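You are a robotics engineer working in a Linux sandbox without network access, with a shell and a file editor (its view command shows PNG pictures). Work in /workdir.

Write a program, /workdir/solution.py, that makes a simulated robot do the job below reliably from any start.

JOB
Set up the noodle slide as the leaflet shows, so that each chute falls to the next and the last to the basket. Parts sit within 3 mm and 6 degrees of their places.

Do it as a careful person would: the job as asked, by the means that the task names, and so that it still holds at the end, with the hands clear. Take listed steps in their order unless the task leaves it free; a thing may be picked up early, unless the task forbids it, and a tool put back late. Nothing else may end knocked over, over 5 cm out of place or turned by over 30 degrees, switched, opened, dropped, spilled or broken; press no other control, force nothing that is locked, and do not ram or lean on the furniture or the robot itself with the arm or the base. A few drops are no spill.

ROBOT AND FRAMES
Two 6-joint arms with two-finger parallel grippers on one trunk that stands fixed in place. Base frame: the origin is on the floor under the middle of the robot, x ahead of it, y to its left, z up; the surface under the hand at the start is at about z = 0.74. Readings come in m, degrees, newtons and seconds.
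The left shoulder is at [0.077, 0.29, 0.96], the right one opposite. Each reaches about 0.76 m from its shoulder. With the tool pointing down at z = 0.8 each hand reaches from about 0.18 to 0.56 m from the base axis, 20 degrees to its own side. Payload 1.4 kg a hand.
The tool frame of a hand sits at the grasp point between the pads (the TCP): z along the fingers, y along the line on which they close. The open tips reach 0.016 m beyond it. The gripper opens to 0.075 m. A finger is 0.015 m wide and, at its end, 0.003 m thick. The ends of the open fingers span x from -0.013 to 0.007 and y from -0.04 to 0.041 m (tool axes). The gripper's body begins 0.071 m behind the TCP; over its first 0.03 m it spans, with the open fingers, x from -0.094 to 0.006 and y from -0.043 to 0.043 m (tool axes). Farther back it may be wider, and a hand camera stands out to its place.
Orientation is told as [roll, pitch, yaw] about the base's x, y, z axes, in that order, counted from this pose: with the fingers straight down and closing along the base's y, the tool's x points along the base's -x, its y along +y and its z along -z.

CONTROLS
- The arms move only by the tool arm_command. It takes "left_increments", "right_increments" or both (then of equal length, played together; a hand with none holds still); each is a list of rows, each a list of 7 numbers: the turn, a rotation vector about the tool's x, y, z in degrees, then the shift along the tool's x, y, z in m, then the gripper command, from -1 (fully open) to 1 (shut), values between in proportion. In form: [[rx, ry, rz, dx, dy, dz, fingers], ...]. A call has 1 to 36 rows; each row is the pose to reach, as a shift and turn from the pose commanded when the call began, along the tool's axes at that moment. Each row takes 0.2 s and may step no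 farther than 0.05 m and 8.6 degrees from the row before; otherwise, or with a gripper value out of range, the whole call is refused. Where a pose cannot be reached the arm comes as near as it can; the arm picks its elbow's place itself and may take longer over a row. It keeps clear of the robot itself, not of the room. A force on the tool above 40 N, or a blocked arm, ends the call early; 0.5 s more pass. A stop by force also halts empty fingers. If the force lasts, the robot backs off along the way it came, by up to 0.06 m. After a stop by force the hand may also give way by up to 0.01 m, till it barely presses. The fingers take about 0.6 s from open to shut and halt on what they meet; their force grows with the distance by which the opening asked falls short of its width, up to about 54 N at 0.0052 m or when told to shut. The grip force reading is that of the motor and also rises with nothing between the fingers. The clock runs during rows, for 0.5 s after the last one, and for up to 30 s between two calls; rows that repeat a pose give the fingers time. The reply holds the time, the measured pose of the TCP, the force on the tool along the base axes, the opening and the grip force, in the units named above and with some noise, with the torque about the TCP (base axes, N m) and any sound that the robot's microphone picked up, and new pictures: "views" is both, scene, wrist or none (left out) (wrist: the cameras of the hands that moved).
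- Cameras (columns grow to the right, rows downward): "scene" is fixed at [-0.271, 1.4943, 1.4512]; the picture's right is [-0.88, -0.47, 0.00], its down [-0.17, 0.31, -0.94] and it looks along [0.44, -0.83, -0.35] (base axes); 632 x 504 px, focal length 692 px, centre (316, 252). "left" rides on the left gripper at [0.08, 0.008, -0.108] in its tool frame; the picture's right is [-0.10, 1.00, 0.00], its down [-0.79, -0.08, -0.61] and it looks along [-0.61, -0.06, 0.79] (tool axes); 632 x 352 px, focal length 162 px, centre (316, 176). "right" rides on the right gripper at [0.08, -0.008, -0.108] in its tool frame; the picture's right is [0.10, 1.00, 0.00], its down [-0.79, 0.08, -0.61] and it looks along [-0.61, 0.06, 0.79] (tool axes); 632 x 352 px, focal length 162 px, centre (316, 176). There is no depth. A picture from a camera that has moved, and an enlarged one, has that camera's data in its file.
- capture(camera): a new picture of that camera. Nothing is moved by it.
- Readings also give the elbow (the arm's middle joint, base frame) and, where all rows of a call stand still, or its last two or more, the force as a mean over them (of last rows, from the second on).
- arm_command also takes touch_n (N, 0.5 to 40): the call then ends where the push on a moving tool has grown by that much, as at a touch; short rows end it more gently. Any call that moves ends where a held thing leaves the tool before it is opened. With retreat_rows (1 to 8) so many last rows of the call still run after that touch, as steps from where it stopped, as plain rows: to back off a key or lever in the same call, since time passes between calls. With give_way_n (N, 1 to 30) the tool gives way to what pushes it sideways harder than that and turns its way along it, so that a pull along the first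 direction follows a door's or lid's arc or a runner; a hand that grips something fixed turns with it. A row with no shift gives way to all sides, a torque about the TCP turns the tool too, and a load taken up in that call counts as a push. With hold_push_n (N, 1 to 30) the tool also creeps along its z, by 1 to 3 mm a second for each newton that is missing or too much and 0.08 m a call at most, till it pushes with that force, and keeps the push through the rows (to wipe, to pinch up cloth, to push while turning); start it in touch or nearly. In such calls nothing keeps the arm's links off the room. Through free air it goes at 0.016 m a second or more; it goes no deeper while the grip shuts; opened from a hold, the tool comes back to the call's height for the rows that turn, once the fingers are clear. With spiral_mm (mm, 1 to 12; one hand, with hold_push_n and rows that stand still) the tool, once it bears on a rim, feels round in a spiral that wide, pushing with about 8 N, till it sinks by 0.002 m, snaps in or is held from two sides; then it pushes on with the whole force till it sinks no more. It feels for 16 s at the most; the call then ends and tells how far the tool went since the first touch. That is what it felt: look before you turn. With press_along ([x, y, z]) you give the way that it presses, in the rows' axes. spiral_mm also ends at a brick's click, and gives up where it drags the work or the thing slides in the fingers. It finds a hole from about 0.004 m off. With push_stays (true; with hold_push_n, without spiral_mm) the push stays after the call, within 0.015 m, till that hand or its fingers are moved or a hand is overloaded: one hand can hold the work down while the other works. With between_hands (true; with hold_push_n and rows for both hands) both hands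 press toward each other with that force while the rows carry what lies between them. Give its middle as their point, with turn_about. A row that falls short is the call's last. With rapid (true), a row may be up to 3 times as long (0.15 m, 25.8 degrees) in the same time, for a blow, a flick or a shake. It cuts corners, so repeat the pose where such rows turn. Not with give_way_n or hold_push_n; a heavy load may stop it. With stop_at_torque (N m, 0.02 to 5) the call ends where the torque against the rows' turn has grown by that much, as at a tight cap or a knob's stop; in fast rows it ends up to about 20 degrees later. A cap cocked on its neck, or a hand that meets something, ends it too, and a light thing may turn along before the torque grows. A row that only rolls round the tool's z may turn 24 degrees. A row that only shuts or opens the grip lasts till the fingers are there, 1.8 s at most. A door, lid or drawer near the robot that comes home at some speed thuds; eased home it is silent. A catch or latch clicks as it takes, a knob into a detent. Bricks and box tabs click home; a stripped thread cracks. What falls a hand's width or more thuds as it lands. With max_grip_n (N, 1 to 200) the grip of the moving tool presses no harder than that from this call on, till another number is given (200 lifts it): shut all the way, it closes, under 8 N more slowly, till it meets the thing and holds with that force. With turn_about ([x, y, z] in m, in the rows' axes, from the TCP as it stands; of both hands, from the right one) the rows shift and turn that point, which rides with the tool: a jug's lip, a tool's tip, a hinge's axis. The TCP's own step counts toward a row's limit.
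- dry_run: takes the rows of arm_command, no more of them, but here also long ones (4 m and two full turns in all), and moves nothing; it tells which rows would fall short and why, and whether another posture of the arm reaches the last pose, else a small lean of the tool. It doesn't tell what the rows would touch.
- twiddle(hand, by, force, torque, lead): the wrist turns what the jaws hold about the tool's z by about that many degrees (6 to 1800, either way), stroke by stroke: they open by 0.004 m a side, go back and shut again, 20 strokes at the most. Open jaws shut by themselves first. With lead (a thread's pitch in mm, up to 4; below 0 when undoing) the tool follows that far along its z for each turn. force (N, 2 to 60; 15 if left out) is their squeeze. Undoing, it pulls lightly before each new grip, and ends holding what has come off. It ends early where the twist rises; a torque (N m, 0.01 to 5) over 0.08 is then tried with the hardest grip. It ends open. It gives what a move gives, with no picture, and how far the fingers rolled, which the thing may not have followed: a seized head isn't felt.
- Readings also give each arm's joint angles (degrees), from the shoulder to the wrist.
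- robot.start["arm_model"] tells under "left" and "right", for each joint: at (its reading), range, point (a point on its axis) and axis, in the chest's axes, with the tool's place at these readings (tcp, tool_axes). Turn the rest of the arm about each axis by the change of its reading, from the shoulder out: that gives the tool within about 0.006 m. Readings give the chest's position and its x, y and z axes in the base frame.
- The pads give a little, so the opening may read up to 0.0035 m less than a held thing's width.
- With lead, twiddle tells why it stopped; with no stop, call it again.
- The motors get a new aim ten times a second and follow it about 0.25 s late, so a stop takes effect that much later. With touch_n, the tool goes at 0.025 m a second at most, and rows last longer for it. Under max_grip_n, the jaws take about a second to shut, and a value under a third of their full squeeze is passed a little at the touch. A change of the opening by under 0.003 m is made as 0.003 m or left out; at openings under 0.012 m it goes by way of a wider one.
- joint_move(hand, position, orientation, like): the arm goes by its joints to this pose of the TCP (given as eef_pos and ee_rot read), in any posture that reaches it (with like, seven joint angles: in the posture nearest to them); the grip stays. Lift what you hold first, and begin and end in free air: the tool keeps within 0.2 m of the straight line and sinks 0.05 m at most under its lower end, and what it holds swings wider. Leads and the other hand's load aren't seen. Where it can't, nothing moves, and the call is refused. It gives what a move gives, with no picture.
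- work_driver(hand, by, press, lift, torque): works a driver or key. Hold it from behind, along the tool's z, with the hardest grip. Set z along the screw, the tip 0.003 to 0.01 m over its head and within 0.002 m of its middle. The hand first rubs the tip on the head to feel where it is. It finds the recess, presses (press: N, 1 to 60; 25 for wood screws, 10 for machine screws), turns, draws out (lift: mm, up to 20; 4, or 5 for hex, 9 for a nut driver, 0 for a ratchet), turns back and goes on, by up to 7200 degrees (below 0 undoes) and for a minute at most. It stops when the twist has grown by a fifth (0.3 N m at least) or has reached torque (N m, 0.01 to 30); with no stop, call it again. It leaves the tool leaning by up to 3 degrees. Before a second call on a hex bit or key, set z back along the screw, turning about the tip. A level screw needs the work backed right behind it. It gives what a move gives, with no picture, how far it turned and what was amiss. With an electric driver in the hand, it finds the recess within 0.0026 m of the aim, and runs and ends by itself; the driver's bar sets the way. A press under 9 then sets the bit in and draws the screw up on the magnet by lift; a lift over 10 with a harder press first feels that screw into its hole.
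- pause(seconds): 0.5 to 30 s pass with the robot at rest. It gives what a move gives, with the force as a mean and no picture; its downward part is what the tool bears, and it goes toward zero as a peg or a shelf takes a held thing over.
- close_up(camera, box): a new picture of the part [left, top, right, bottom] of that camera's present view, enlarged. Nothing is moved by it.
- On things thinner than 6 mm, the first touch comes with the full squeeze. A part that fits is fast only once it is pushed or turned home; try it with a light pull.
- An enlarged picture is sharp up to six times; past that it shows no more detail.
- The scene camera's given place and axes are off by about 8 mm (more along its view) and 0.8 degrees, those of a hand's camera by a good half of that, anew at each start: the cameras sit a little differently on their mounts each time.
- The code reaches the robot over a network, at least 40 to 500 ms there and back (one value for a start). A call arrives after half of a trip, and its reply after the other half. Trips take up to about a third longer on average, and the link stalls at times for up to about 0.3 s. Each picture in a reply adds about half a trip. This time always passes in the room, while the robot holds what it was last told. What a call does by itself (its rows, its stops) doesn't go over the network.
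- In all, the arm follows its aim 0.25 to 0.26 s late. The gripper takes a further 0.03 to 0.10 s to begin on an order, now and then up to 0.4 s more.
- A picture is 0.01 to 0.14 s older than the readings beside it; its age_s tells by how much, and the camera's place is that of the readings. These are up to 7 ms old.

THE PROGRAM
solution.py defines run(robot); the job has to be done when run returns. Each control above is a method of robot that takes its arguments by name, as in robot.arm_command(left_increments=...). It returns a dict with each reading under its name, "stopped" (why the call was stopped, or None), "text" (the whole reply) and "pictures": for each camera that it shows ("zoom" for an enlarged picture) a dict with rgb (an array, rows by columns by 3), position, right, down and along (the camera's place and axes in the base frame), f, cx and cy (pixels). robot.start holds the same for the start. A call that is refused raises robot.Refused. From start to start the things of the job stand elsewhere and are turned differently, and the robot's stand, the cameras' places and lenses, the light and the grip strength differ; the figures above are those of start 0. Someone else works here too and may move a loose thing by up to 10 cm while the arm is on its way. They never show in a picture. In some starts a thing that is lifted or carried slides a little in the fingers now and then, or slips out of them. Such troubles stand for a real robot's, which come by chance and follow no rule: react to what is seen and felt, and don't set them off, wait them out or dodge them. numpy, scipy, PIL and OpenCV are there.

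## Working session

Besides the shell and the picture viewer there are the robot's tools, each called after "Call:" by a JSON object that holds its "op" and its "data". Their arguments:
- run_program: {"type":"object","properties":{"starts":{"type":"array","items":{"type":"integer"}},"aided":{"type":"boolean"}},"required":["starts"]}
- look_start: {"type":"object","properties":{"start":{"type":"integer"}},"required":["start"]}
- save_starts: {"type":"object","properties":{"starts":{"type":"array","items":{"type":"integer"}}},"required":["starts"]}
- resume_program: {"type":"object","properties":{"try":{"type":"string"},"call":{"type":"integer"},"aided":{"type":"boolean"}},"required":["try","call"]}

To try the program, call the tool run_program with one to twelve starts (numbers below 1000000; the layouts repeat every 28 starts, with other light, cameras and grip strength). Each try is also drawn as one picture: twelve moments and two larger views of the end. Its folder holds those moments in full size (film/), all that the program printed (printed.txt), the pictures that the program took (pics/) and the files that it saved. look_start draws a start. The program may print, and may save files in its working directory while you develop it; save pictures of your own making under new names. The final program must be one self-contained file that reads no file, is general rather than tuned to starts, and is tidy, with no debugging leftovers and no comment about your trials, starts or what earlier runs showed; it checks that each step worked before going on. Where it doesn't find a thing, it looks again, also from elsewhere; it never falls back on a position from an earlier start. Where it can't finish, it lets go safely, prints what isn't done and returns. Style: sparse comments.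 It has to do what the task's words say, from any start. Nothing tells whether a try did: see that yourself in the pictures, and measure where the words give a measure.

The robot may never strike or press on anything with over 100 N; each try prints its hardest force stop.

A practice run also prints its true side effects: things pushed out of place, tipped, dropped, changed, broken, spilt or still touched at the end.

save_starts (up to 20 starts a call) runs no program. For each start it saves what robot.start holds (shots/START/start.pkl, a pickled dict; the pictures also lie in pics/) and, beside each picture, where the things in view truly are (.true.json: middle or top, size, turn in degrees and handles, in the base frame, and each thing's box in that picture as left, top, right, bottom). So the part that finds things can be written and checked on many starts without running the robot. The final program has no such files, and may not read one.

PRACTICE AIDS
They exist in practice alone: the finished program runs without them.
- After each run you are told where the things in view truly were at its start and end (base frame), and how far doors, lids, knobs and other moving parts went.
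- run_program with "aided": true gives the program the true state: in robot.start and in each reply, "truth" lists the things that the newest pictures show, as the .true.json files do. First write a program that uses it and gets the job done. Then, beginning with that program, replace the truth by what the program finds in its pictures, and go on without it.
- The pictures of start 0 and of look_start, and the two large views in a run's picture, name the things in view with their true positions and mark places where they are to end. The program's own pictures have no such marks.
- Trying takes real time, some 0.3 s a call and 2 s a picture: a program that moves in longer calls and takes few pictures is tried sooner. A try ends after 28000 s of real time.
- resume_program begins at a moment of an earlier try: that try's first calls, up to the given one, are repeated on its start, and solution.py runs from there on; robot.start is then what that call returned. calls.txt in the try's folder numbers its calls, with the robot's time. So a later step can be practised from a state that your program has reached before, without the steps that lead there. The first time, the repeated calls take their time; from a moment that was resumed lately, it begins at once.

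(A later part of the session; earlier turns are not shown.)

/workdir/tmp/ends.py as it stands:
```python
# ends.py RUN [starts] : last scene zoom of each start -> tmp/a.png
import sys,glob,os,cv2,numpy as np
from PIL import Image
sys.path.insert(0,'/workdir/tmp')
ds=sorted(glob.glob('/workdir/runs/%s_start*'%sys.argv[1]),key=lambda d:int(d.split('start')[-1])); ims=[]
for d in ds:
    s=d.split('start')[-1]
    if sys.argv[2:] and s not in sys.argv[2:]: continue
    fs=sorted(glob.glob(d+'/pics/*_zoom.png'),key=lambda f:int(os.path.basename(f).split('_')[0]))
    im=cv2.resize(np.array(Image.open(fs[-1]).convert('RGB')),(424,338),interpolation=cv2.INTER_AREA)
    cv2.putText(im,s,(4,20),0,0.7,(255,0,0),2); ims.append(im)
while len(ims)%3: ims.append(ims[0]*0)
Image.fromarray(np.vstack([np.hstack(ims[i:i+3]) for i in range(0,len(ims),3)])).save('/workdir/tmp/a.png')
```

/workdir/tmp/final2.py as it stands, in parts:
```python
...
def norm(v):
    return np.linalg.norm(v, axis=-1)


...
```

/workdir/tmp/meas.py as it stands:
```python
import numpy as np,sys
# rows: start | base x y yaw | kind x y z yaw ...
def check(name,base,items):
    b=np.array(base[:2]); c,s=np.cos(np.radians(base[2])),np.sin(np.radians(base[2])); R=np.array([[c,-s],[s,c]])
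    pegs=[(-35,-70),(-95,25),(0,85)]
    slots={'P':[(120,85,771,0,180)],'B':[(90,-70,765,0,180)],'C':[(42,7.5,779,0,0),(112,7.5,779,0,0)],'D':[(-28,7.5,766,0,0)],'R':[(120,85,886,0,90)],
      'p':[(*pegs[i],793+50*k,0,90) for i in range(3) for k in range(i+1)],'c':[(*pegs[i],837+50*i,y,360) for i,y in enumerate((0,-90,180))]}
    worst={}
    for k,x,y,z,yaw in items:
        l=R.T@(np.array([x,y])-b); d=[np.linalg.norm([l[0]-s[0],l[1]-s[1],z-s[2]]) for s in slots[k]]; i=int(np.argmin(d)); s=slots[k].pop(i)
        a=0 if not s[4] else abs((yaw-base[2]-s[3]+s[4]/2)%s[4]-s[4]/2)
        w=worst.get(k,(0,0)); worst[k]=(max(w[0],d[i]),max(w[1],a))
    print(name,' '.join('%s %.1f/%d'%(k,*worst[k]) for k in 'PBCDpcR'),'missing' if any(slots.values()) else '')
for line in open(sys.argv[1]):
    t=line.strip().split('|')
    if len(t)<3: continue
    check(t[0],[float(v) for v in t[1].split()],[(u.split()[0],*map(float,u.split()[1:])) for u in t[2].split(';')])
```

Call:
{"op": "run_program", "data": {"starts": [236,237,238,239,240,241,242,243,244,245]}}

```text
start 236: the program ran to its end; ended at 1942 s after 944 calls; force stops 0; side effects: none; picture: runs/047_start236/film.png
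truly, at the start (base frame, m): noodle slide base middle [0.524, -0.023, 0.757], turned -90.0 degrees; post piece middle [0.44, -0.229, 0.776], turned -90.0 degrees; bamboo chute middle [0.443, 0.256, 0.77], turned -90.0 degrees; post piece middle [0.614, -0.33, 0.776], turned -10.0 degrees; post piece middle [0.44, -0.289, 0.776], turned -90.0 degrees; bamboo chute middle [0.517, 0.256, 0.77], turned -90.0 degrees; post piece middle [0.53, -0.275, 0.776], turned -170.0 degrees; post piece middle [0.44, -0.349, 0.776], turned -90.0 degrees; post piece middle [0.549, -0.369, 0.776], turned 38.0 degrees; bamboo chute middle [0.591, 0.256, 0.77], turned -90.0 degrees; dipping cup middle [0.445, -0.419, 0.77], turned -90.0 degrees; dipping cup middle [0.507, -0.481, 0.77], turned -90.0 degrees; noodle basket middle [0.532, 0.423, 0.764], turned -90.0 degrees; spring onion dish middle [0.447, 0.423, 0.757], turned -90.0 degrees; water pump middle [0.607, -0.239, 0.77], turned -180.0 degrees; riser pipe middle [0.592, -0.424, 0.848], turned -90.0 degrees
truly, at the end (base frame, m): noodle slide base middle [0.524, -0.023, 0.757], turned -90.0 degrees; post piece middle [0.549, 0.071, 0.843], turned -91.0 degrees; bamboo chute middle [0.61, -0.023, 0.937], turned 90.0 degrees; post piece middle [0.61, -0.023, 0.893], turned 0.0 degrees; post piece middle [0.454, 0.011, 0.793], turned -89.0 degrees; bamboo chute middle [0.455, 0.011, 0.837], turned -89.0 degrees; post piece middle [0.61, -0.023, 0.843], turned -179.0 degrees; post piece middle [0.61, -0.023, 0.793], turned -89.0 degrees; post piece middle [0.549, 0.072, 0.793], turned 90.0 degrees; bamboo chute middle [0.549, 0.071, 0.887], turned 179.0 degrees; dipping cup middle [0.532, -0.066, 0.779], turned -71.0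 degrees; dipping cup middle [0.533, -0.136, 0.779], turned -49.0 degrees; noodle basket middle [0.455, -0.115, 0.765], turned 90.0 degrees; spring onion dish middle [0.533, 0.003, 0.766], turned -133.0 degrees; water pump middle [0.611, -0.142, 0.771], turned 90.0 degrees; riser pipe middle [0.612, -0.142, 0.886], turned 0.0 degrees

start 237: the program ran to its end; ended at 1897 s after 859 calls; force stops 0; side effects: none; picture: runs/047_start237/film.png
truly, at the start (base frame, m): noodle slide base middle [0.505, -0.014, 0.757], turned -90.0 degrees; post piece middle [0.439, -0.23, 0.776], turned -90.0 degrees; bamboo chute middle [0.443, 0.256, 0.77], turned -90.0 degrees; post piece middle [0.582, -0.487, 0.776], turned -49.0 degrees; post piece middle [0.439, -0.29, 0.776], turned -90.0 degrees; bamboo chute middle [0.517, 0.256, 0.77], turned -90.0 degrees; post piece middle [0.491, -0.36, 0.776], turned 37.0 degrees; post piece middle [0.439, -0.35, 0.776], turned -90.0 degrees; post piece middle [0.542, -0.384, 0.776], turned 142.0 degrees; bamboo chute middle [0.684, 0.348, 0.758], turned -58.0 degrees; dipping cup middle [0.445, -0.42, 0.77], turned -90.0 degrees; dipping cup middle [0.507, -0.482, 0.77], turned -90.0 degrees; noodle basket middle [0.532, 0.423, 0.764], turned -90.0 degrees; spring onion dish middle [0.447, 0.423, 0.757], turned -90.0 degrees; water pump middle [0.523, -0.232, 0.77], turned 13.0 degrees; riser pipe middle [0.592, -0.425, 0.848], turned -90.0 degrees
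truly, at the end (base frame, m): noodle slide base middle [0.506, -0.014, 0.757], turned -90.0 degrees; post piece middle [0.53, 0.082, 0.793], turned 0.0 degrees; bamboo chute middle [0.435, 0.021, 0.837], turned -90.0 degrees; post piece middle [0.591, -0.012, 0.893], turned 0.0 degrees; post piece middle [0.591, -0.013, 0.793], turned -90.0 degrees; bamboo chute middle [0.531, 0.082, 0.887], turned -179.0 degrees; post piece middle [0.53, 0.082, 0.843], turned 91.0 degrees; post piece middle [0.435, 0.021, 0.793], turned -90.0 degrees; post piece middle [0.591, -0.013, 0.843], turned -180.0 degrees; bamboo chute middle [0.591, -0.013, 0.937], turned 90.0 degrees; dipping cup middle [0.513, -0.056, 0.779], turned -58.0 degrees; dipping cup middle [0.514, -0.127, 0.779], turned -8.0 degrees; noodle basket middle [0.437, -0.106, 0.765], turned 90.0 degrees; spring onion dish middle [0.513, 0.015, 0.766], turned -156.0 degrees; water pump middle [0.592, -0.132, 0.771], turned 90.0 degrees; riser pipe middle [0.592, -0.132, 0.886], turned 0.0 degrees

start 238: the program ran to its end; ended at 1799 s after 790 calls; force stops 0; side effects: none; picture: runs/047_start238/film.png
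truly, at the start (base frame, m): noodle slide base middle [0.517, 0.03, 0.757], turned -90.0 degrees; post piece middle [0.439, -0.18, 0.776], turned -90.0 degrees; bamboo chute middle [0.433, 0.306, 0.77], turned -90.0 degrees; post piece middle [0.497, -0.249, 0.776], turned -66.0 degrees; post piece middle [0.439, -0.24, 0.776], turned -90.0 degrees; bamboo chute middle [0.507, 0.305, 0.77], turned -90.0 degrees; post piece middle [0.594, -0.449, 0.776], turned -69.0 degrees; post piece middle [0.439, -0.3, 0.776], turned -90.0 degrees; post piece middle [0.522, -0.343, 0.776], turned 103.0 degrees; bamboo chute middle [0.581, 0.305, 0.77], turned -90.0 degrees; dipping cup middle [0.445, -0.37, 0.77], turned -90.0 degrees; dipping cup middle [0.507, -0.432, 0.77], turned -90.0 degrees; noodle basket middle [0.523, 0.473, 0.764], turned -90.0 degrees; spring onion dish middle [0.438, 0.473, 0.757], turned -90.0 degrees; water pump middle [0.562, -0.21, 0.77], turned 149.0 degrees; riser pipe middle [0.592, -0.375, 0.848], turned -90.0 degrees
truly, at the end (base frame, m): noodle slide base middle [0.517, 0.03, 0.757], turned -90.0 degrees; post piece middle [0.542, 0.126, 0.793], turned -90.0 degrees; bamboo chute middle [0.543, 0.126, 0.887], turned -180.0 degrees; post piece middle [0.543, 0.126, 0.843], turned -90.0 degrees; post piece middle [0.448, 0.066, 0.793], turned -90.0 degrees; bamboo chute middle [0.448, 0.066, 0.837], turned -90.0 degrees; post piece middle [0.603, 0.03, 0.893], turned 0.0 degrees; post piece middle [0.603, 0.031, 0.843], turned -90.0 degrees; post piece middle [0.602, 0.03, 0.793], turned 90.0 degrees; bamboo chute middle [0.603, 0.03, 0.937], turned 90.0 degrees; dipping cup middle [0.526, -0.013, 0.779], turned -58.0 degrees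; dipping cup middle [0.526, -0.081, 0.779], turned -45.0 degrees; noodle basket middle [0.447, -0.061, 0.765], turned 90.0 degrees; spring onion dish middle [0.527, 0.058, 0.766], turned -151.0 degrees; water pump middle [0.603, -0.089, 0.771], turned 89.0 degrees; riser pipe middle [0.603, -0.088, 0.886], turned -1.0 degrees

start 239: the program ran to its end; ended at 2008 s after 875 calls; force stops 0; side effects: none; picture: runs/047_start239/film.png
truly, at the start (base frame, m): noodle slide base middle [0.517, 0.03, 0.757], turned -90.0 degrees; post piece middle [0.439, -0.18, 0.776], turned -90.0 degrees; bamboo chute middle [0.443, 0.306, 0.77], turned -90.0 degrees; post piece middle [0.561, -0.256, 0.776], turned 65.0 degrees; post piece middle [0.439, -0.24, 0.776], turned -90.0 degrees; bamboo chute middle [0.517, 0.306, 0.77], turned -90.0 degrees; post piece middle [0.5, -0.349, 0.776], turned 77.0 degrees; post piece middle [0.439, -0.3, 0.776], turned -90.0 degrees; post piece middle [0.648, -0.186, 0.771], turned 89.0 degrees; bamboo chute middle [0.656, 0.38, 0.765], turned 40.0 degrees; dipping cup middle [0.445, -0.37, 0.77], turned -90.0 degrees; dipping cup middle [0.544, -0.434, 0.77], turned 8.0 degrees; noodle basket middle [0.532, 0.473, 0.764], turned -90.0 degrees; spring onion dish middle [0.447, 0.473, 0.757], turned -90.0 degrees; water pump middle [0.583, -0.19, 0.77], turned -90.0 degrees; riser pipe middle [0.592, -0.375, 0.848], turned -90.0 degrees
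truly, at the end (base frame, m): noodle slide base middle [0.517, 0.03, 0.757], turned -90.0 degrees; post piece middle [0.448, 0.065, 0.793], turned -90.0 degrees; bamboo chute middle [0.448, 0.066, 0.837], turned -89.0 degrees; post piece middle [0.603, 0.03, 0.843], turned 90.0 degrees; post piece middle [0.542, 0.125, 0.793], turned 0.0 degrees; bamboo chute middle [0.543, 0.126, 0.887], turned -179.0 degrees; post piece middle [0.543, 0.126, 0.843], turned -180.0 degrees; post piece middle [0.602, 0.03, 0.793], turned -90.0 degrees; post piece middle [0.603, 0.03, 0.893], turned 90.0 degrees; bamboo chute middle [0.603, 0.03, 0.937], turned 90.0 degrees; dipping cup middle [0.524, -0.082, 0.779], turned -46.0 degrees; dipping cup middle [0.525, -0.011, 0.779], turned 33.0 degrees; noodle basket middle [0.447, -0.061, 0.765], turned 90.0 degrees; spring onion dish middle [0.524, 0.058, 0.766], turned -151.0 degrees; water pump middle [0.603, -0.089, 0.771], turned -90.0 degrees; riser pipe middle [0.603, -0.089, 0.886], turned -1.0 degrees

start 240: the program ran to its end; ended at 3244 s after 1305 calls; force stops 0; side effects: none; picture: runs/047_start240/film.png
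truly, at the start (base frame, m): noodle slide base middle [0.518, 0.078, 0.757], turned -89.0 degrees; post piece middle [0.439, -0.13, 0.776], turned -90.0 degrees; bamboo chute middle [0.438, 0.347, 0.77], turned -90.0 degrees; post piece middle [0.493, -0.166, 0.776], turned 53.0 degrees; post piece middle [0.439, -0.19, 0.776], turned -90.0 degrees; bamboo chute middle [0.512, 0.347, 0.77], turned -90.0 degrees; post piece middle [0.526, -0.274, 0.776], turned 42.0 degrees; post piece middle [0.439, -0.25, 0.776], turned -90.0 degrees; post piece middle [0.578, -0.368, 0.776], turned -38.0 degrees; bamboo chute middle [0.586, 0.347, 0.77], turned -90.0 degrees; dipping cup middle [0.445, -0.32, 0.77], turned -90.0 degrees; dipping cup middle [0.507, -0.382, 0.77], turned -90.0 degrees; noodle basket middle [0.528, 0.514, 0.764], turned -90.0 degrees; spring onion dish middle [0.443, 0.515, 0.757], turned -90.0 degrees; water pump middle [0.583, -0.14, 0.77], turned -90.0 degrees; riser pipe middle [0.592, -0.325, 0.848], turned -90.0 degrees
truly, at the end (base frame, m): noodle slide base middle [0.519, 0.078, 0.757], turned -89.0 degrees; post piece middle [0.543, 0.174, 0.793], turned 0.0 degrees; bamboo chute middle [0.544, 0.174, 0.887], turned -179.0 degrees; post piece middle [0.543, 0.174, 0.843], turned 90.0 degrees; post piece middle [0.604, 0.079, 0.793], turned -90.0 degrees; bamboo chute middle [0.449, 0.113, 0.837], turned -88.0 degrees; post piece middle [0.604, 0.079, 0.843], turned 90.0 degrees; post piece middle [0.449, 0.112, 0.793], turned -89.0 degrees; post piece middle [0.604, 0.079, 0.893], turned 0.0 degrees; bamboo chute middle [0.604, 0.078, 0.937], turned 90.0 degrees; dipping cup middle [0.528, -0.034, 0.779], turned -29.0 degrees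; dipping cup middle [0.528, 0.038, 0.779], turned -53.0 degrees; noodle basket middle [0.45, -0.014, 0.765], turned -89.0 degrees; spring onion dish middle [0.526, 0.106, 0.766], turned -10.0 degrees; water pump middle [0.605, -0.04, 0.771], turned -89.0 degrees; riser pipe middle [0.605, -0.039, 0.886], turned 1.0 degrees

start 241: the program ran to its end; ended at 1598 s after 819 calls; force stops 0; side effects: none; picture: runs/047_start241/film.png
truly, at the start (base frame, m): noodle slide base middle [0.507, 0.034, 0.757], turned -88.0 degrees; post piece middle [0.439, -0.18, 0.776], turned -90.0 degrees; bamboo chute middle [0.443, 0.306, 0.77], turned -90.0 degrees; post piece middle [0.503, -0.18, 0.776], turned -90.0 degrees; post piece middle [0.439, -0.24, 0.776], turned -90.0 degrees; bamboo chute middle [0.517, 0.306, 0.77], turned -90.0 degrees; post piece middle [0.503, -0.24, 0.776], turned -90.0 degrees; post piece middle [0.439, -0.3, 0.776], turned -90.0 degrees; post piece middle [0.551, -0.339, 0.776], turned -81.0 degrees; bamboo chute middle [0.591, 0.306, 0.77], turned -90.0 degrees; dipping cup middle [0.445, -0.37, 0.77], turned -90.0 degrees; dipping cup middle [0.507, -0.432, 0.77], turned -90.0 degrees; noodle basket middle [0.532, 0.473, 0.764], turned -90.0 degrees; spring onion dish middle [0.447, 0.473, 0.757], turned -90.0 degrees; water pump middle [0.563, -0.192, 0.77], turned 52.0 degrees; riser pipe middle [0.592, -0.375, 0.848], turned -90.0 degrees
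truly, at the end (base frame, m): noodle slide base middle [0.507, 0.034, 0.757], turned -88.0 degrees; post piece middle [0.529, 0.13, 0.793], turned -88.0 degrees; bamboo chute middle [0.436, 0.068, 0.837], turned -87.0 degrees; post piece middle [0.529, 0.13, 0.843], turned -88.0 degrees; post piece middle [0.592, 0.037, 0.793], turned -88.0 degrees; bamboo chute middle [0.53, 0.129, 0.887], turned -178.0 degrees; post piece middle [0.592, 0.038, 0.893], turned -88.0 degrees; post piece middle [0.436, 0.067, 0.793], turned -88.0 degrees; post piece middle [0.592, 0.037, 0.843], turned 2.0 degrees; bamboo chute middle [0.592, 0.037, 0.937], turned 92.0 degrees; dipping cup middle [0.516, -0.009, 0.779], turned -60.0 degrees; dipping cup middle [0.518, -0.078, 0.779], turned -40.0 degrees; noodle basket middle [0.44, -0.06, 0.765], turned 92.0 degrees; spring onion dish middle [0.514, 0.062, 0.766], turned -149.0 degrees; water pump middle [0.597, -0.082, 0.771], turned 92.0 degrees; riser pipe middle [0.597, -0.081, 0.886], turned 1.0 degrees

start 242: the program ran to its end; ended at 2421 s after 1110 calls; force stops 0; side effects: none; picture: runs/047_start242/film.png
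truly, at the start (base frame, m): noodle slide base middle [0.448, -0.092, 0.757], turned -178.0 degrees; post piece middle [0.389, -0.28, 0.776], turned -90.0 degrees; bamboo chute middle [0.394, 0.155, 0.77], turned -90.0 degrees; post piece middle [0.465, -0.349, 0.776], turned -98.0 degrees; post piece middle [0.389, -0.34, 0.776], turned -90.0 degrees; bamboo chute middle [0.468, 0.155, 0.77], turned -90.0 degrees; post piece middle [0.596, -0.477, 0.771], turned -152.0 degrees; post piece middle [0.389, -0.4, 0.776], turned -90.0 degrees; post piece middle [0.528, -0.551, 0.776], turned 93.0 degrees; bamboo chute middle [0.6, 0.224, 0.765], turned -12.0 degrees; dipping cup middle [0.395, -0.47, 0.77], turned -90.0 degrees; dipping cup middle [0.457, -0.532, 0.77], turned -90.0 degrees; noodle basket middle [0.484, 0.322, 0.764], turned -90.0 degrees; spring onion dish middle [0.399, 0.323, 0.757], turned -90.0 degrees; water pump middle [0.533, -0.29, 0.77], turned -90.0 degrees; riser pipe middle [0.542, -0.475, 0.848], turned -90.0 degrees
truly, at the end (base frame, m): noodle slide base middle [0.449, -0.092, 0.757], turned -178.0 degrees; post piece middle [0.481, -0.02, 0.793], turned -89.0 degrees; bamboo chute middle [0.482, -0.02, 0.837], turned -179.0 degrees; post piece middle [0.452, -0.177, 0.793], turned -88.0 degrees; post piece middle [0.545, -0.113, 0.793], turned -88.0 degrees; bamboo chute middle [0.545, -0.113, 0.887], turned 92.0 degrees; post piece middle [0.452, -0.177, 0.893], turned 2.0 degrees; post piece middle [0.545, -0.113, 0.843], turned -88.0 degrees; post piece middle [0.452, -0.177, 0.843], turned -178.0 degrees; bamboo chute middle [0.452, -0.177, 0.937], turned 3.0 degrees; dipping cup middle [0.337, -0.104, 0.779], turned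 -144.0 degrees; dipping cup middle [0.407, -0.101, 0.779], turned 51.0 degrees; noodle basket middle [0.356, -0.025, 0.765], turned -178.0 degrees; spring onion dish middle [0.478, -0.099, 0.766], turned -117.0 degrees; water pump middle [0.333, -0.181, 0.771], turned 2.0 degrees; riser pipe middle [0.333, -0.18, 0.886], turned 2.0 degrees

start 243: the program ran to its end; ended at 2159 s after 969 calls; force stops 0; side effects: none; picture: runs/047_start243/film.png
truly, at the start (base frame, m): noodle slide base middle [0.483, -0.064, 0.757], turned -90.0 degrees; post piece middle [0.381, -0.274, 0.776], turned -92.0 degrees; bamboo chute middle [0.393, 0.206, 0.77], turned -90.0 degrees; post piece middle [0.532, -0.526, 0.776], turned 14.0 degrees; post piece middle [0.379, -0.334, 0.776], turned -92.0 degrees; bamboo chute middle [0.467, 0.206, 0.77], turned -90.0 degrees; post piece middle [0.597, -0.304, 0.771], turned -49.0 degrees; post piece middle [0.377, -0.394, 0.776], turned -92.0 degrees; post piece middle [0.471, -0.408, 0.776], turned -1.0 degrees; bamboo chute middle [0.541, 0.206, 0.77], turned -90.0 degrees; dipping cup middle [0.381, -0.464, 0.77], turned -92.0 degrees; dipping cup middle [0.46, -0.495, 0.77], turned -175.0 degrees; noodle basket middle [0.482, 0.373, 0.764], turned -90.0 degrees; spring onion dish middle [0.397, 0.373, 0.757], turned -90.0 degrees; water pump middle [0.525, -0.289, 0.77], turned -92.0 degrees; riser pipe middle [0.527, -0.474, 0.848], turned -92.0 degrees
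truly, at the end (base frame, m): noodle slide base middle [0.484, -0.063, 0.757], turned -90.0 degrees; post piece middle [0.509, 0.032, 0.793], turned -90.0 degrees; bamboo chute middle [0.57, -0.063, 0.937], turned 90.0 degrees; post piece middle [0.569, -0.063, 0.893], turned -1.0 degrees; post piece middle [0.569, -0.063, 0.843], turned -1.0 degrees; bamboo chute middle [0.414, -0.029, 0.837], turned -89.0 degrees; post piece middle [0.569, -0.063, 0.793], turned 0.0 degrees; post piece middle [0.509, 0.031, 0.843], turned -90.0 degrees; post piece middle [0.414, -0.029, 0.793], turned -179.0 degrees; bamboo chute middle [0.509, 0.031, 0.887], turned -180.0 degrees; dipping cup middle [0.492, -0.177, 0.779], turned -37.0 degrees; dipping cup middle [0.493, -0.106, 0.779], turned -29.0 degrees; noodle basket middle [0.416, -0.154, 0.765], turned 90.0 degrees; spring onion dish middle [0.492, -0.036, 0.766], turned -151.0 degrees; water pump middle [0.57, -0.182, 0.771], turned -90.0 degrees; riser pipe middle [0.571, -0.181, 0.886], turned 1.0 degrees

start 244: the program ran to its end; ended at 1993 s after 888 calls; force stops 0; side effects: none; picture: runs/047_start244/film.png
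truly, at the start (base frame, m): noodle slide base middle [0.526, 0.032, 0.757], turned -87.0 degrees; post piece middle [0.439, -0.18, 0.776], turned -90.0 degrees; bamboo chute middle [0.443, 0.306, 0.77], turned -90.0 degrees; post piece middle [0.506, -0.292, 0.776], turned -80.0 degrees; post piece middle [0.439, -0.24, 0.776], turned -90.0 degrees; bamboo chute middle [0.517, 0.306, 0.77], turned -90.0 degrees; post piece middle [0.495, -0.225, 0.776], turned 51.0 degrees; post piece middle [0.439, -0.3, 0.776], turned -90.0 degrees; post piece middle [0.611, -0.448, 0.776], turned -38.0 degrees; bamboo chute middle [0.648, 0.357, 0.765], turned -49.0 degrees; dipping cup middle [0.445, -0.37, 0.77], turned -90.0 degrees; dipping cup middle [0.522, -0.418, 0.77], turned 171.0 degrees; noodle basket middle [0.532, 0.473, 0.764], turned -90.0 degrees; spring onion dish middle [0.447, 0.473, 0.757], turned -90.0 degrees; water pump middle [0.583, -0.19, 0.77], turned -90.0 degrees; riser pipe middle [0.592, -0.375, 0.848], turned -90.0 degrees
truly, at the end (base frame, m): noodle slide base middle [0.526, 0.032, 0.757], turned -87.0 degrees; post piece middle [0.455, 0.064, 0.793], turned -87.0 degrees; bamboo chute middle [0.455, 0.064, 0.837], turned -87.0 degrees; post piece middle [0.611, 0.036, 0.843], turned -87.0 degrees; post piece middle [0.547, 0.128, 0.793], turned 3.0 degrees; bamboo chute middle [0.547, 0.128, 0.887], turned -178.0 degrees; post piece middle [0.546, 0.128, 0.843], turned 92.0 degrees; post piece middle [0.611, 0.036, 0.793], turned -87.0 degrees; post piece middle [0.611, 0.036, 0.893], turned 2.0 degrees; bamboo chute middle [0.611, 0.036, 0.937], turned 92.0 degrees; dipping cup middle [0.535, -0.009, 0.779], turned -71.0 degrees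; dipping cup middle [0.538, -0.078, 0.779], turned -147.0 degrees; noodle basket middle [0.461, -0.063, 0.765], turned 92.0 degrees; spring onion dish middle [0.532, 0.06, 0.766], turned -149.0 degrees; water pump middle [0.616, -0.084, 0.771], turned -89.0 degrees; riser pipe middle [0.616, -0.083, 0.886], turned 1.0 degrees

start 245: the program ran to its end; ended at 2014 s after 947 calls; force stops 0; side effects: none; picture: runs/047_start245/film.png
truly, at the start (base frame, m): noodle slide base middle [0.505, 0.035, 0.757], turned -89.0 degrees; post piece middle [0.439, -0.18, 0.776], turned -90.0 degrees; bamboo chute middle [0.443, 0.306, 0.77], turned -90.0 degrees; post piece middle [0.493, -0.221, 0.776], turned -171.0 degrees; post piece middle [0.439, -0.24, 0.776], turned -90.0 degrees; bamboo chute middle [0.517, 0.306, 0.77], turned -90.0 degrees; post piece middle [0.556, -0.165, 0.776], turned -128.0 degrees; post piece middle [0.439, -0.3, 0.776], turned -90.0 degrees; post piece middle [0.646, -0.372, 0.771], turned -100.0 degrees; bamboo chute middle [0.667, 0.402, 0.765], turned -64.0 degrees; dipping cup middle [0.445, -0.37, 0.77], turned -90.0 degrees; dipping cup middle [0.507, -0.432, 0.77], turned -90.0 degrees; noodle basket middle [0.532, 0.473, 0.764], turned -90.0 degrees; spring onion dish middle [0.447, 0.473, 0.757], turned -90.0 degrees; water pump middle [0.513, -0.36, 0.77], turned -170.0 degrees; riser pipe middle [0.592, -0.375, 0.848], turned -90.0 degrees
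truly, at the end (base frame, m): noodle slide base middle [0.505, 0.035, 0.757], turned -89.0 degrees; post piece middle [0.529, 0.13, 0.793], turned -90.0 degrees; bamboo chute middle [0.435, 0.07, 0.837], turned -89.0 degrees; post piece middle [0.529, 0.13, 0.843], turned -180.0 degrees; post piece middle [0.59, 0.036, 0.793], turned -89.0 degrees; bamboo chute middle [0.529, 0.13, 0.887], turned 180.0 degrees; post piece middle [0.59, 0.036, 0.843], turned -88.0 degrees; post piece middle [0.435, 0.069, 0.793], turned -89.0 degrees; post piece middle [0.59, 0.036, 0.893], turned 92.0 degrees; bamboo chute middle [0.59, 0.036, 0.937], turned 92.0 degrees; dipping cup middle [0.515, -0.008, 0.779], turned -61.0 degrees; dipping cup middle [0.516, -0.076, 0.779], turned -49.0 degrees; noodle basket middle [0.438, -0.056, 0.765], turned 91.0 degrees; spring onion dish middle [0.512, 0.062, 0.766], turned -12.0 degrees; water pump middle [0.592, -0.083, 0.771], turned -89.0 degrees; riser pipe middle [0.592, -0.082, 0.886], turned 1.0 degrees
```

```bash
cd /workdir && cat > tmp/m2.txt <<'EOF'
236|524 -23 -90|p 549 71 843 -91;c 610 -23 937 90;p 610 -23 893 0;p 454 11 793 -89;c 455 11 837 -89;p 610 -23 843 -179;p 610 -23 793 -89;p 549 72 793 90;c 549 71 887 179;C 532 -66 779 0;C 533 -136 779 0;B 455 -115 765 90;D 533 3 766 0;P 611 -142 771 90;R 612 -142 886 0
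237|506 -14 -90|p 530 82 793 0;c 435 21 837 -90;p 591 -12 893 0;p 591 -13 793 -90;c 531 82 887 -179;p 530 82 843 91;p 435 21 793 -90;p 591 -13 843 -180;c 591 -13 937 90;C 513 -56 779 0;C 514 -127 779 0;B 437 -106 765 90;D 513 15 766 0;P 592 -132 771 90;R 592 -132 886 0
238|517 30 -90|p 542 126 793 -90;c 543 126 887 -180;p 543 126 843 -90;p 448 66 793 -90;c 448 66 837 -90;p 603 30 893 0;p 603 31 843 -90;p 602 30 793 90;c 603 30 937 90;C 526 -13 779 0;C 526 -81 779 0;B 447 -61 765 90;D 527 58 766 0;P 603 -89 771 89;R 603 -88 886 -1
239|517 30 -90|p 448 65 793 -90;c 448 66 837 -89;p 603 30 843 90;p 542 125 793 0;c 543 126 887 -179;p 543 126 843 -180;p 602 30 793 -90;p 603 30 893 90;c 603 30 937 90;C 524 -82 779 0;C 525 -11 779 0;B 447 -61 765 90;D 524 58 766 0;P 603 -89 771 -90;R 603 -89 886 -1
240|519 78 -89|p 543 174 793 0;c 544 174 887 -179;p 543 174 843 90;p 604 79 793 -90;c 449 113 837 -88;p 604 79 843 90;p 449 112 793 -89;p 604 79 893 0;c 604 78 937 90;C 528 -34 779 0;C 528 38 779 0;B 450 -14 765 -89;D 526 106 766 0;P 605 -40 771 -89;R 605 -39 886 1
241|507 34 -88|p 529 130 793 -88;c 436 68 837 -87;p 529 130 843 -88;p 592 37 793 -88;c 530 129 887 -178;p 592 38 893 -88;p 436 67 793 -88;p 592 37 843 2;c 592 37 937 92;C 516 -9 779 0;C 518 -78 779 0;B 440 -60 765 92;D 514 62 766 0;P 597 -82 771 92;R 597 -81 886 1
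242|449 -92 -178|p 481 -20 793 -89;c 482 -20 837 -179;p 452 -177 793 -88;p 545 -113 793 -88;c 545 -113 887 92;p 452 -177 893 2;p 545 -113 843 -88;p 452 -177 843 -178;c 452 -177 937 3;C 337 -104 779 0;C 407 -101 779 0;B 356 -25 765 -178;D 478 -99 766 0;P 333 -181 771 2;R 333 -180 886 2
243|484 -63 -90|p 509 32 793 -90;c 570 -63 937 90;p 569 -63 893 -1;p 569 -63 843 -1;c 414 -29 837 -89;p 569 -63 793 0;p 509 31 843 -90;p 414 -29 793 -179;c 509 31 887 -180;C 492 -177 779 0;C 493 -106 779 0;B 416 -154 765 90;D 492 -36 766 0;P 570 -182 771 -90;R 571 -181 886 1
244|526 32 -87|p 455 64 793 -87;c 455 64 837 -87;p 611 36 843 -87;p 547 128 793 3;c 547 128 887 -178;p 546 128 843 92;p 611 36 793 -87;p 611 36 893 2;c 611 36 937 92;C 535 -9 779 0;C 538 -78 779 0;B 461 -63 765 92;D 532 60 766 0;P 616 -84 771 -89;R 616 -83 886 1
245|505 35 -89|p 529 130 793 -90;c 435 70 837 -89;p 529 130 843 -180;p 590 36 793 -89;c 529 130 887 180;p 590 36 843 -88;p 435 69 793 -89;p 590 36 893 92;c 590 36 937 92;C 515 -8 779 0;C 516 -76 779 0;B 438 -56 765 91;D 512 62 766 0;P 592 -83 771 -89;R 592 -82 886 1
EOF
python3 tmp/meas.py tmp/m2.txt; cat runs/047_start*/printed.txt | head; cd tmp && python3 ends.py 047
```

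```text
236 P 2.2/0 B 2.2/0 C 1.8/0 D 2.5/0 p 1.0/1 c 1.4/1 R 3.2/0 
237 P 2.2/0 B 2.2/0 C 1.1/0 D 1.1/0 p 2.0/1 c 1.0/1 R 2.2/0 
238 P 1.4/1 B 1.0/0 C 1.8/0 D 2.5/0 p 1.4/0 c 1.4/0 R 2.2/1 
239 P 1.4/0 B 1.0/0 C 1.1/0 D 0.5/0 p 1.4/0 c 1.4/1 R 1.4/1 
240 P 1.2/0 B 1.0/0 C 2.0/0 D 0.1/0 p 0.9/1 c 1.8/1 R 1.8/0 
241 P 1.3/0 B 1.6/0 C 1.3/0 D 0.5/0 p 1.0/0 c 1.6/1 R 2.1/1 
242 P 1.0/0 B 0.6/0 C 0.7/0 D 0.9/0 p 1.0/1 c 0.9/1 R 1.5/0 
243 P 1.4/0 B 2.2/0 C 2.1/0 D 1.1/0 p 1.0/1 c 1.0/1 R 2.8/1 
244 P 1.3/2 B 1.5/1 C 2.0/0 D 0.4/0 p 1.0/1 c 1.0/1 R 1.2/2 
245 P 0.5/0 B 1.4/0 C 2.1/0 D 1.1/0 p 0.8/1 c 1.4/1 R 1.5/0 
```

View /workdir/tmp/a.png

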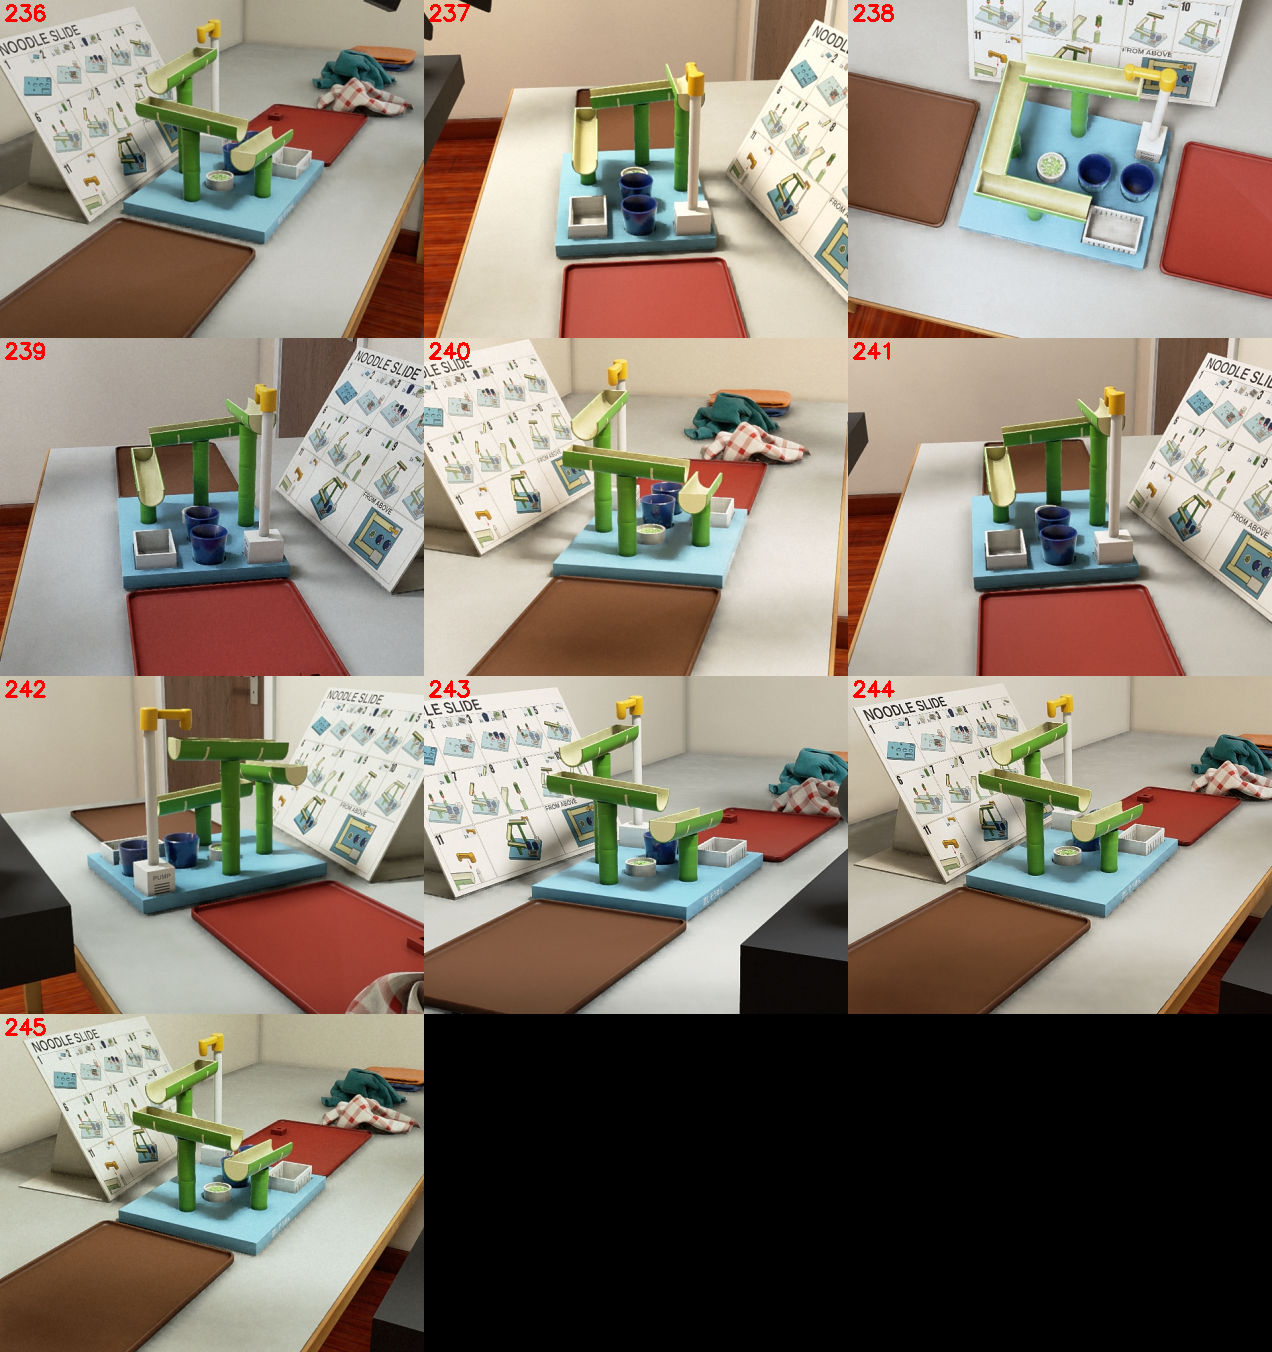

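```bash
cd /workdir && cat > tmp/meas2.py <<'EOF'
# as meas.py, but the base pose is a least-squares fit to the base middle and the three lowest posts (less rounding error)
import numpy as np,sys
from meas import check
print('--- fitted base pose')
for line in open(sys.argv[1]):
    t=line.strip().split('|')
    if len(t)<3: continue
    base=[float(v) for v in t[1].split()]; items=[(u.split()[0],*map(float,u.split()[1:])) for u in t[2].split(';')]
    c,s=np.cos(np.radians(base[2])),np.sin(np.radians(base[2])); R=np.array([[c,-s],[s,c]])
    L=np.array([(0,0),(-35,-70),(-95,25),(0,85)],float); W=[base[:2]]
    low=np.array([i[1:3] for i in items if i[0]=='p' and i[3]==793])
    for l in L[1:]: W.append(low[np.linalg.norm(low-(R@l+base[:2]),axis=1).argmin()])
    W=np.array(W); a,b=L-L.mean(0),W-W.mean(0)
    yaw=np.degrees(np.arctan2((a[:,0]*b[:,1]-a[:,1]*b[:,0]).sum(),(a*b).sum()))
    yaw=base[2]+np.clip((yaw-base[2]+180)%360-180,-0.5,0.5); c,s=np.cos(np.radians(yaw)),np.sin(np.radians(yaw))
    o=W.mean(0)-np.array([[c,-s],[s,c]])@L.mean(0)
    check(t[0],[*o,yaw],items)
    P=[i for i in items if i[0]=='P'][0]; Q=[i for i in items if i[0]=='R'][0]
    print('     riser off pump axis %.1f'%np.hypot(P[1]-Q[1],P[2]-Q[2]))
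EOF
cd tmp && python3 meas2.py m2.txt | sed -n '/fitted/,$p' | paste - - | cut -c1-200; cd ..; ls runs/047_start240 | head; sed -n '1,5p;300,310p' runs/047_start240/calls.txt | cut -c1-250
```

```text
--- fitted base pose	236 P 1.1/0 B 1.3/0 C 0.8/0 D 2.1/0 p 0.9/1 c 0.9/1 R 2.0/0 
     riser off pump axis 1.0	237 P 0.9/0 B 1.9/0 C 1.5/0 D 0.5/0 p 0.9/0 c 1.1/0 R 0.9/0 
     riser off pump axis 0.0	238 P 1.5/0 B 1.8/0 C 2.1/0 D 2.3/0 p 1.2/0 c 0.9/0 R 2.2/0 
     riser off pump axis 1.0	239 P 1.3/0 B 1.0/0 C 1.0/0 D 0.7/0 p 1.2/0 c 1.2/1 R 1.3/0 
     riser off pump axis 0.0	240 P 1.0/0 B 1.3/0 C 2.0/0 D 0.4/0 p 0.6/0 c 1.2/1 R 1.9/0 
     riser off pump axis 1.0	241 P 1.5/0 B 2.0/0 C 1.5/0 D 0.6/0 p 1.1/0 c 1.4/1 R 2.3/0 
     riser off pump axis 1.0	242 P 0.8/0 B 0.5/0 C 0.4/0 D 1.2/0 p 0.5/1 c 1.0/1 R 1.6/0 
     riser off pump axis 1.0	243 P 1.0/0 B 1.5/0 C 1.7/0 D 0.9/0 p 0.9/1 c 0.9/0 R 2.3/0 
     riser off pump axis 1.4	244 P 0.4/1 B 2.2/0 C 1.6/0 D 0.6/0 p 1.0/0 c 0.3/0 R 1.1/1 
     riser off pump axis 1.0	245 P 1.2/0 B 1.8/0 C 2.3/0 D 1.0/0 p 0.3/1 c 1.0/1 R 2.1/0 
     riser off pump axis 1.0	
calls.txt
film
film.png
pics
printed.txt
solution.py
1 4.7 s arm_command
2 7.8 s arm_command
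3 8.1 s close_up
4 9.0 s close_up
5 13.1 s arm_command
300 771.8 s arm_command
301 773.2 s arm_command
302 774.6 s arm_command
303 776.0 s arm_command
304 776.3 s close_up
305 779.5 s arm_command
306 782.3 s arm_command
307 785.9 s arm_command
308 789.5 s arm_command
309 793.1 s arm_command
310 796.8 s arm_command
```

```bash
cd /workdir && for d in runs/047_start*; do echo "$d $(wc -l < $d/calls.txt) $(grep -ciE 'thud|slip|left the|leaves|stopped' $d/calls.txt)"; done; cat runs/047_start*/calls.txt | sed -E 's/[-0-9.]+//g' | sort | uniq -c | sort -rn | head -20 | cut -c1-220
```

```text
runs/047_start236 944 0
runs/047_start237 859 0
runs/047_start238 790 0
runs/047_start239 875 0
runs/047_start240 1305 0
runs/047_start241 819 0
runs/047_start242 1110 0
runs/047_start243 969 0
runs/047_start244 888 0
runs/047_start245 947 0
   5645   s arm_command
   3861   s close_up
```

```bash
cd /workdir && ls runs/047_start240/pics | head -5; cat runs/047_start240/pics/$(ls runs/047_start240/pics | grep json | sed -n 10p); ls tmp/*.py | tr '\n' ' '; cat src/dev.py; cat sm
```

```text
000_left.json
000_left.png
000_right.json
000_right.png
000_scene.json
{"position": [0.3681, 0.1384, 0.9557], "right": [0.2489, 0.9683, 0.0188], "down": [0.3432, -0.1064, 0.9332], "along": [0.9057, -0.2259, -0.3588], "f": 660.8, "cx": 305.8, "cy": 184.2, "age_s": 0.111}tmp/a3.py tmp/bl.py tmp/cal1.py tmp/chk.py tmp/cl.py tmp/col.py tmp/cov.py tmp/cs.py tmp/e1.py tmp/e2.py tmp/e3.py tmp/e4.py tmp/ed.py tmp/en.py tmp/ends.py tmp/final1.py tmp/final2.py tmp/fing.py tmp/geo1.py tmp/geo2.py tmp/geo3.py tmp/geo4.py tmp/geo5.py tmp/lf.py tmp/lint.py tmp/lo.py tmp/m1.py tmp/meas.py tmp/meas2.py tmp/mem.py tmp/mkr.py tmp/mont.py tmp/nc.py tmp/nc2.py tmp/pc.py tmp/pl.py tmp/pm.py tmp/pq.py tmp/pq2.py tmp/pq3.py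 tmp/ps.py tmp/pv.py tmp/pw.py tmp/q.py tmp/r1.py tmp/r2.py tmp/replay.py tmp/rk.py tmp/rp2.py tmp/rs.py tmp/ry.py tmp/s1.py tmp/sag.py tmp/sf.py tmp/show.py tmp/shp.py tmp/sk.py tmp/sp.py tmp/sp2.py tmp/ss.py tmp/st.py tmp/sv.py tmp/t1.py tmp/t2.py tmp/t3.py tmp/t4.py tmp/t5.py tmp/t6.py tmp/t7.py tmp/tr.py tmp/tw.py tmp/tw2.py tmp/tw3.py tmp/tw4.py tmp/util.py tmp/v1.py tmp/v2.py tmp/v3.py tmp/v4.py tmp/v5.py tmp/wc.py tmp/z.py 

import pickle as _pickle, time as _time, io as _io
np.set_printoptions(precision=2,suppress=True,linewidth=220)
_LOG=[None]; _T0=_time.time(); DEV={'rounds':9,'calls':0,'pics':0,'truth':{}, 'time':0}
def say(*a):
    if _LOG[0] is None: _LOG[0]=open(DEV.get('logname','log.txt'),'w')
    print('[%d p%d %ds]'%(DEV['calls'],DEV['pics'],_time.time()-_T0),*[round(float(x),2) if isinstance(x,(float,np.floating)) else x for x in a],file=_LOG[0],flush=True)
def mmdeg(d): return (np.asarray(d)*[1000,1000,1000,57.3,57.3,57.3]).round(1)
def sd(C): return mmdeg(np.sqrt(np.diag(C)))
def where(T): return '(%.0f %.0f %.0f y%.0f t%.0f)'%(*(1000*T[:3,3]),deg(yaw_of(T)),deg(tilt_of(T)))
def keep(name,x): DEV.setdefault('kept',{}).setdefault(name,[]).append(x)
class Recorder:
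    def __init__(s,robot):
        s.robot,s.start,s.Refused,s.out=robot,robot.start,robot.Refused,open('calls.pkl','wb'); s.write('start',{},robot.start)
    def write(s,name,kw,r):
        d=dict(r); d['pictures']={k:{**p,'rgb':None} for k,p in (r.get('pictures') or {}).items()}
        _pickle.dump((name,kw,d),s.out); s.out.flush()
        if r.get('truth'): DEV['truth']=r['truth']
    def __getattr__(s,name):
        def call(**kw):
            r=getattr(s.robot,name)(**kw); DEV['calls']+=1; DEV['pics']+=len(r.get('pictures') or {}); s.write(name,kw,r)
            for p in (r.get('pictures') or {}).values(): p['n']=DEV['calls']
            if name=='arm_command':
                t=[l for l in r['text'].split('\n') if not l.startswith(('left_','right_','time','chest')) and 'joints allow' not in l and 'stops so far' not in l]
                if t or r['stopped']: say('  NOTE',r['stopped'],str(t)[:300])
            return r
        return call
PATIENCE=8
_run=run
def run(robot):
    try: _run(robot if DEV.get('replay') else Recorder(robot))
    except BaseException:
        import traceback; say(traceback.format_exc()); raise
    finally:
        if 'kept' in DEV and not DEV.get('replay'): _pickle.dump(DEV['kept'],open('kept.pkl','wb'))
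_NAMES={'post':'post piece','cup':'dipping cup','dish':'spring onion dish','pump':'water pump','basket':'noodle basket','chute':'bamboo chute','riser':'riser pipe','base':'noodle slide base'}
def true_of(part,base):
    """estimate minus truth, in the base's frame"""
    T=DEV['truth']; ts=[t for v in (T.values() if isinstance(T,dict) else [T]) for t in (v['things'] if isinstance(v,dict) else v)] if T else []
    for t in ts:
        if t['name']==_NAMES['base']: DEV['tb']=t
    ts=[t for t in ts if t['name']==_NAMES.get(part.kind.name)]
    if not ts or 'tb' not in DEV: return ''
    B=upright((*DEV['tb']['centre'][:2],0.74),rad(DEV['tb']['yaw'])); P=B@inv(base.place())@part.place(); c=apply(P,part.shape.middle)
    t=min(ts,key=lambda t:norm(c-t['centre']))
    return 'ERR(%.0f %.0f %.0f y%.0f t%.0f/%s)'%(*(1000*(c-t['centre'])),wrap(deg(yaw_of(P))-t['yaw'],360/len(part.kind.turns)),deg(tilt_of(P)),t.get('tilt'))
def snap(job,views,sought):
    if DEV.get('replay'): return
    if 'snaps' not in DEV: DEV['snaps']=open('snaps.pkl','wb')
    for v in views:
        scr=[('palm' if b.shape is PALM else 'cam' if b.shape is CAMERA_HOUSING else 2*abs(b.shape.points[:,1]).min(),b.place()) for b in v.screen]
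        _pickle.dump((v.n,v.camera.place(),v.f,v.centre,v.grey,scr,[(t.kind.name,t.place(),t in sought) for t in job.things]),DEV['snaps'])
    DEV['snaps'].flush()
#!/bin/bash
# sm RUN : setbacks of each start
for d in /workdir/runs/$1_start*; do echo "== ${d##*start} $(tail -1 $d/log.txt | cut -d']' -f1)] $(grep -E 'SETBACK|GONE|LAG|Error' $d/log.txt | sed -E 's/^\[([0-9]+) p[0-9]+ [0-9]+s\] +(SETBACK )?(the )?/\1 /' | cut -c1-50 | head -14 | tr '\n' ';')"; done
```

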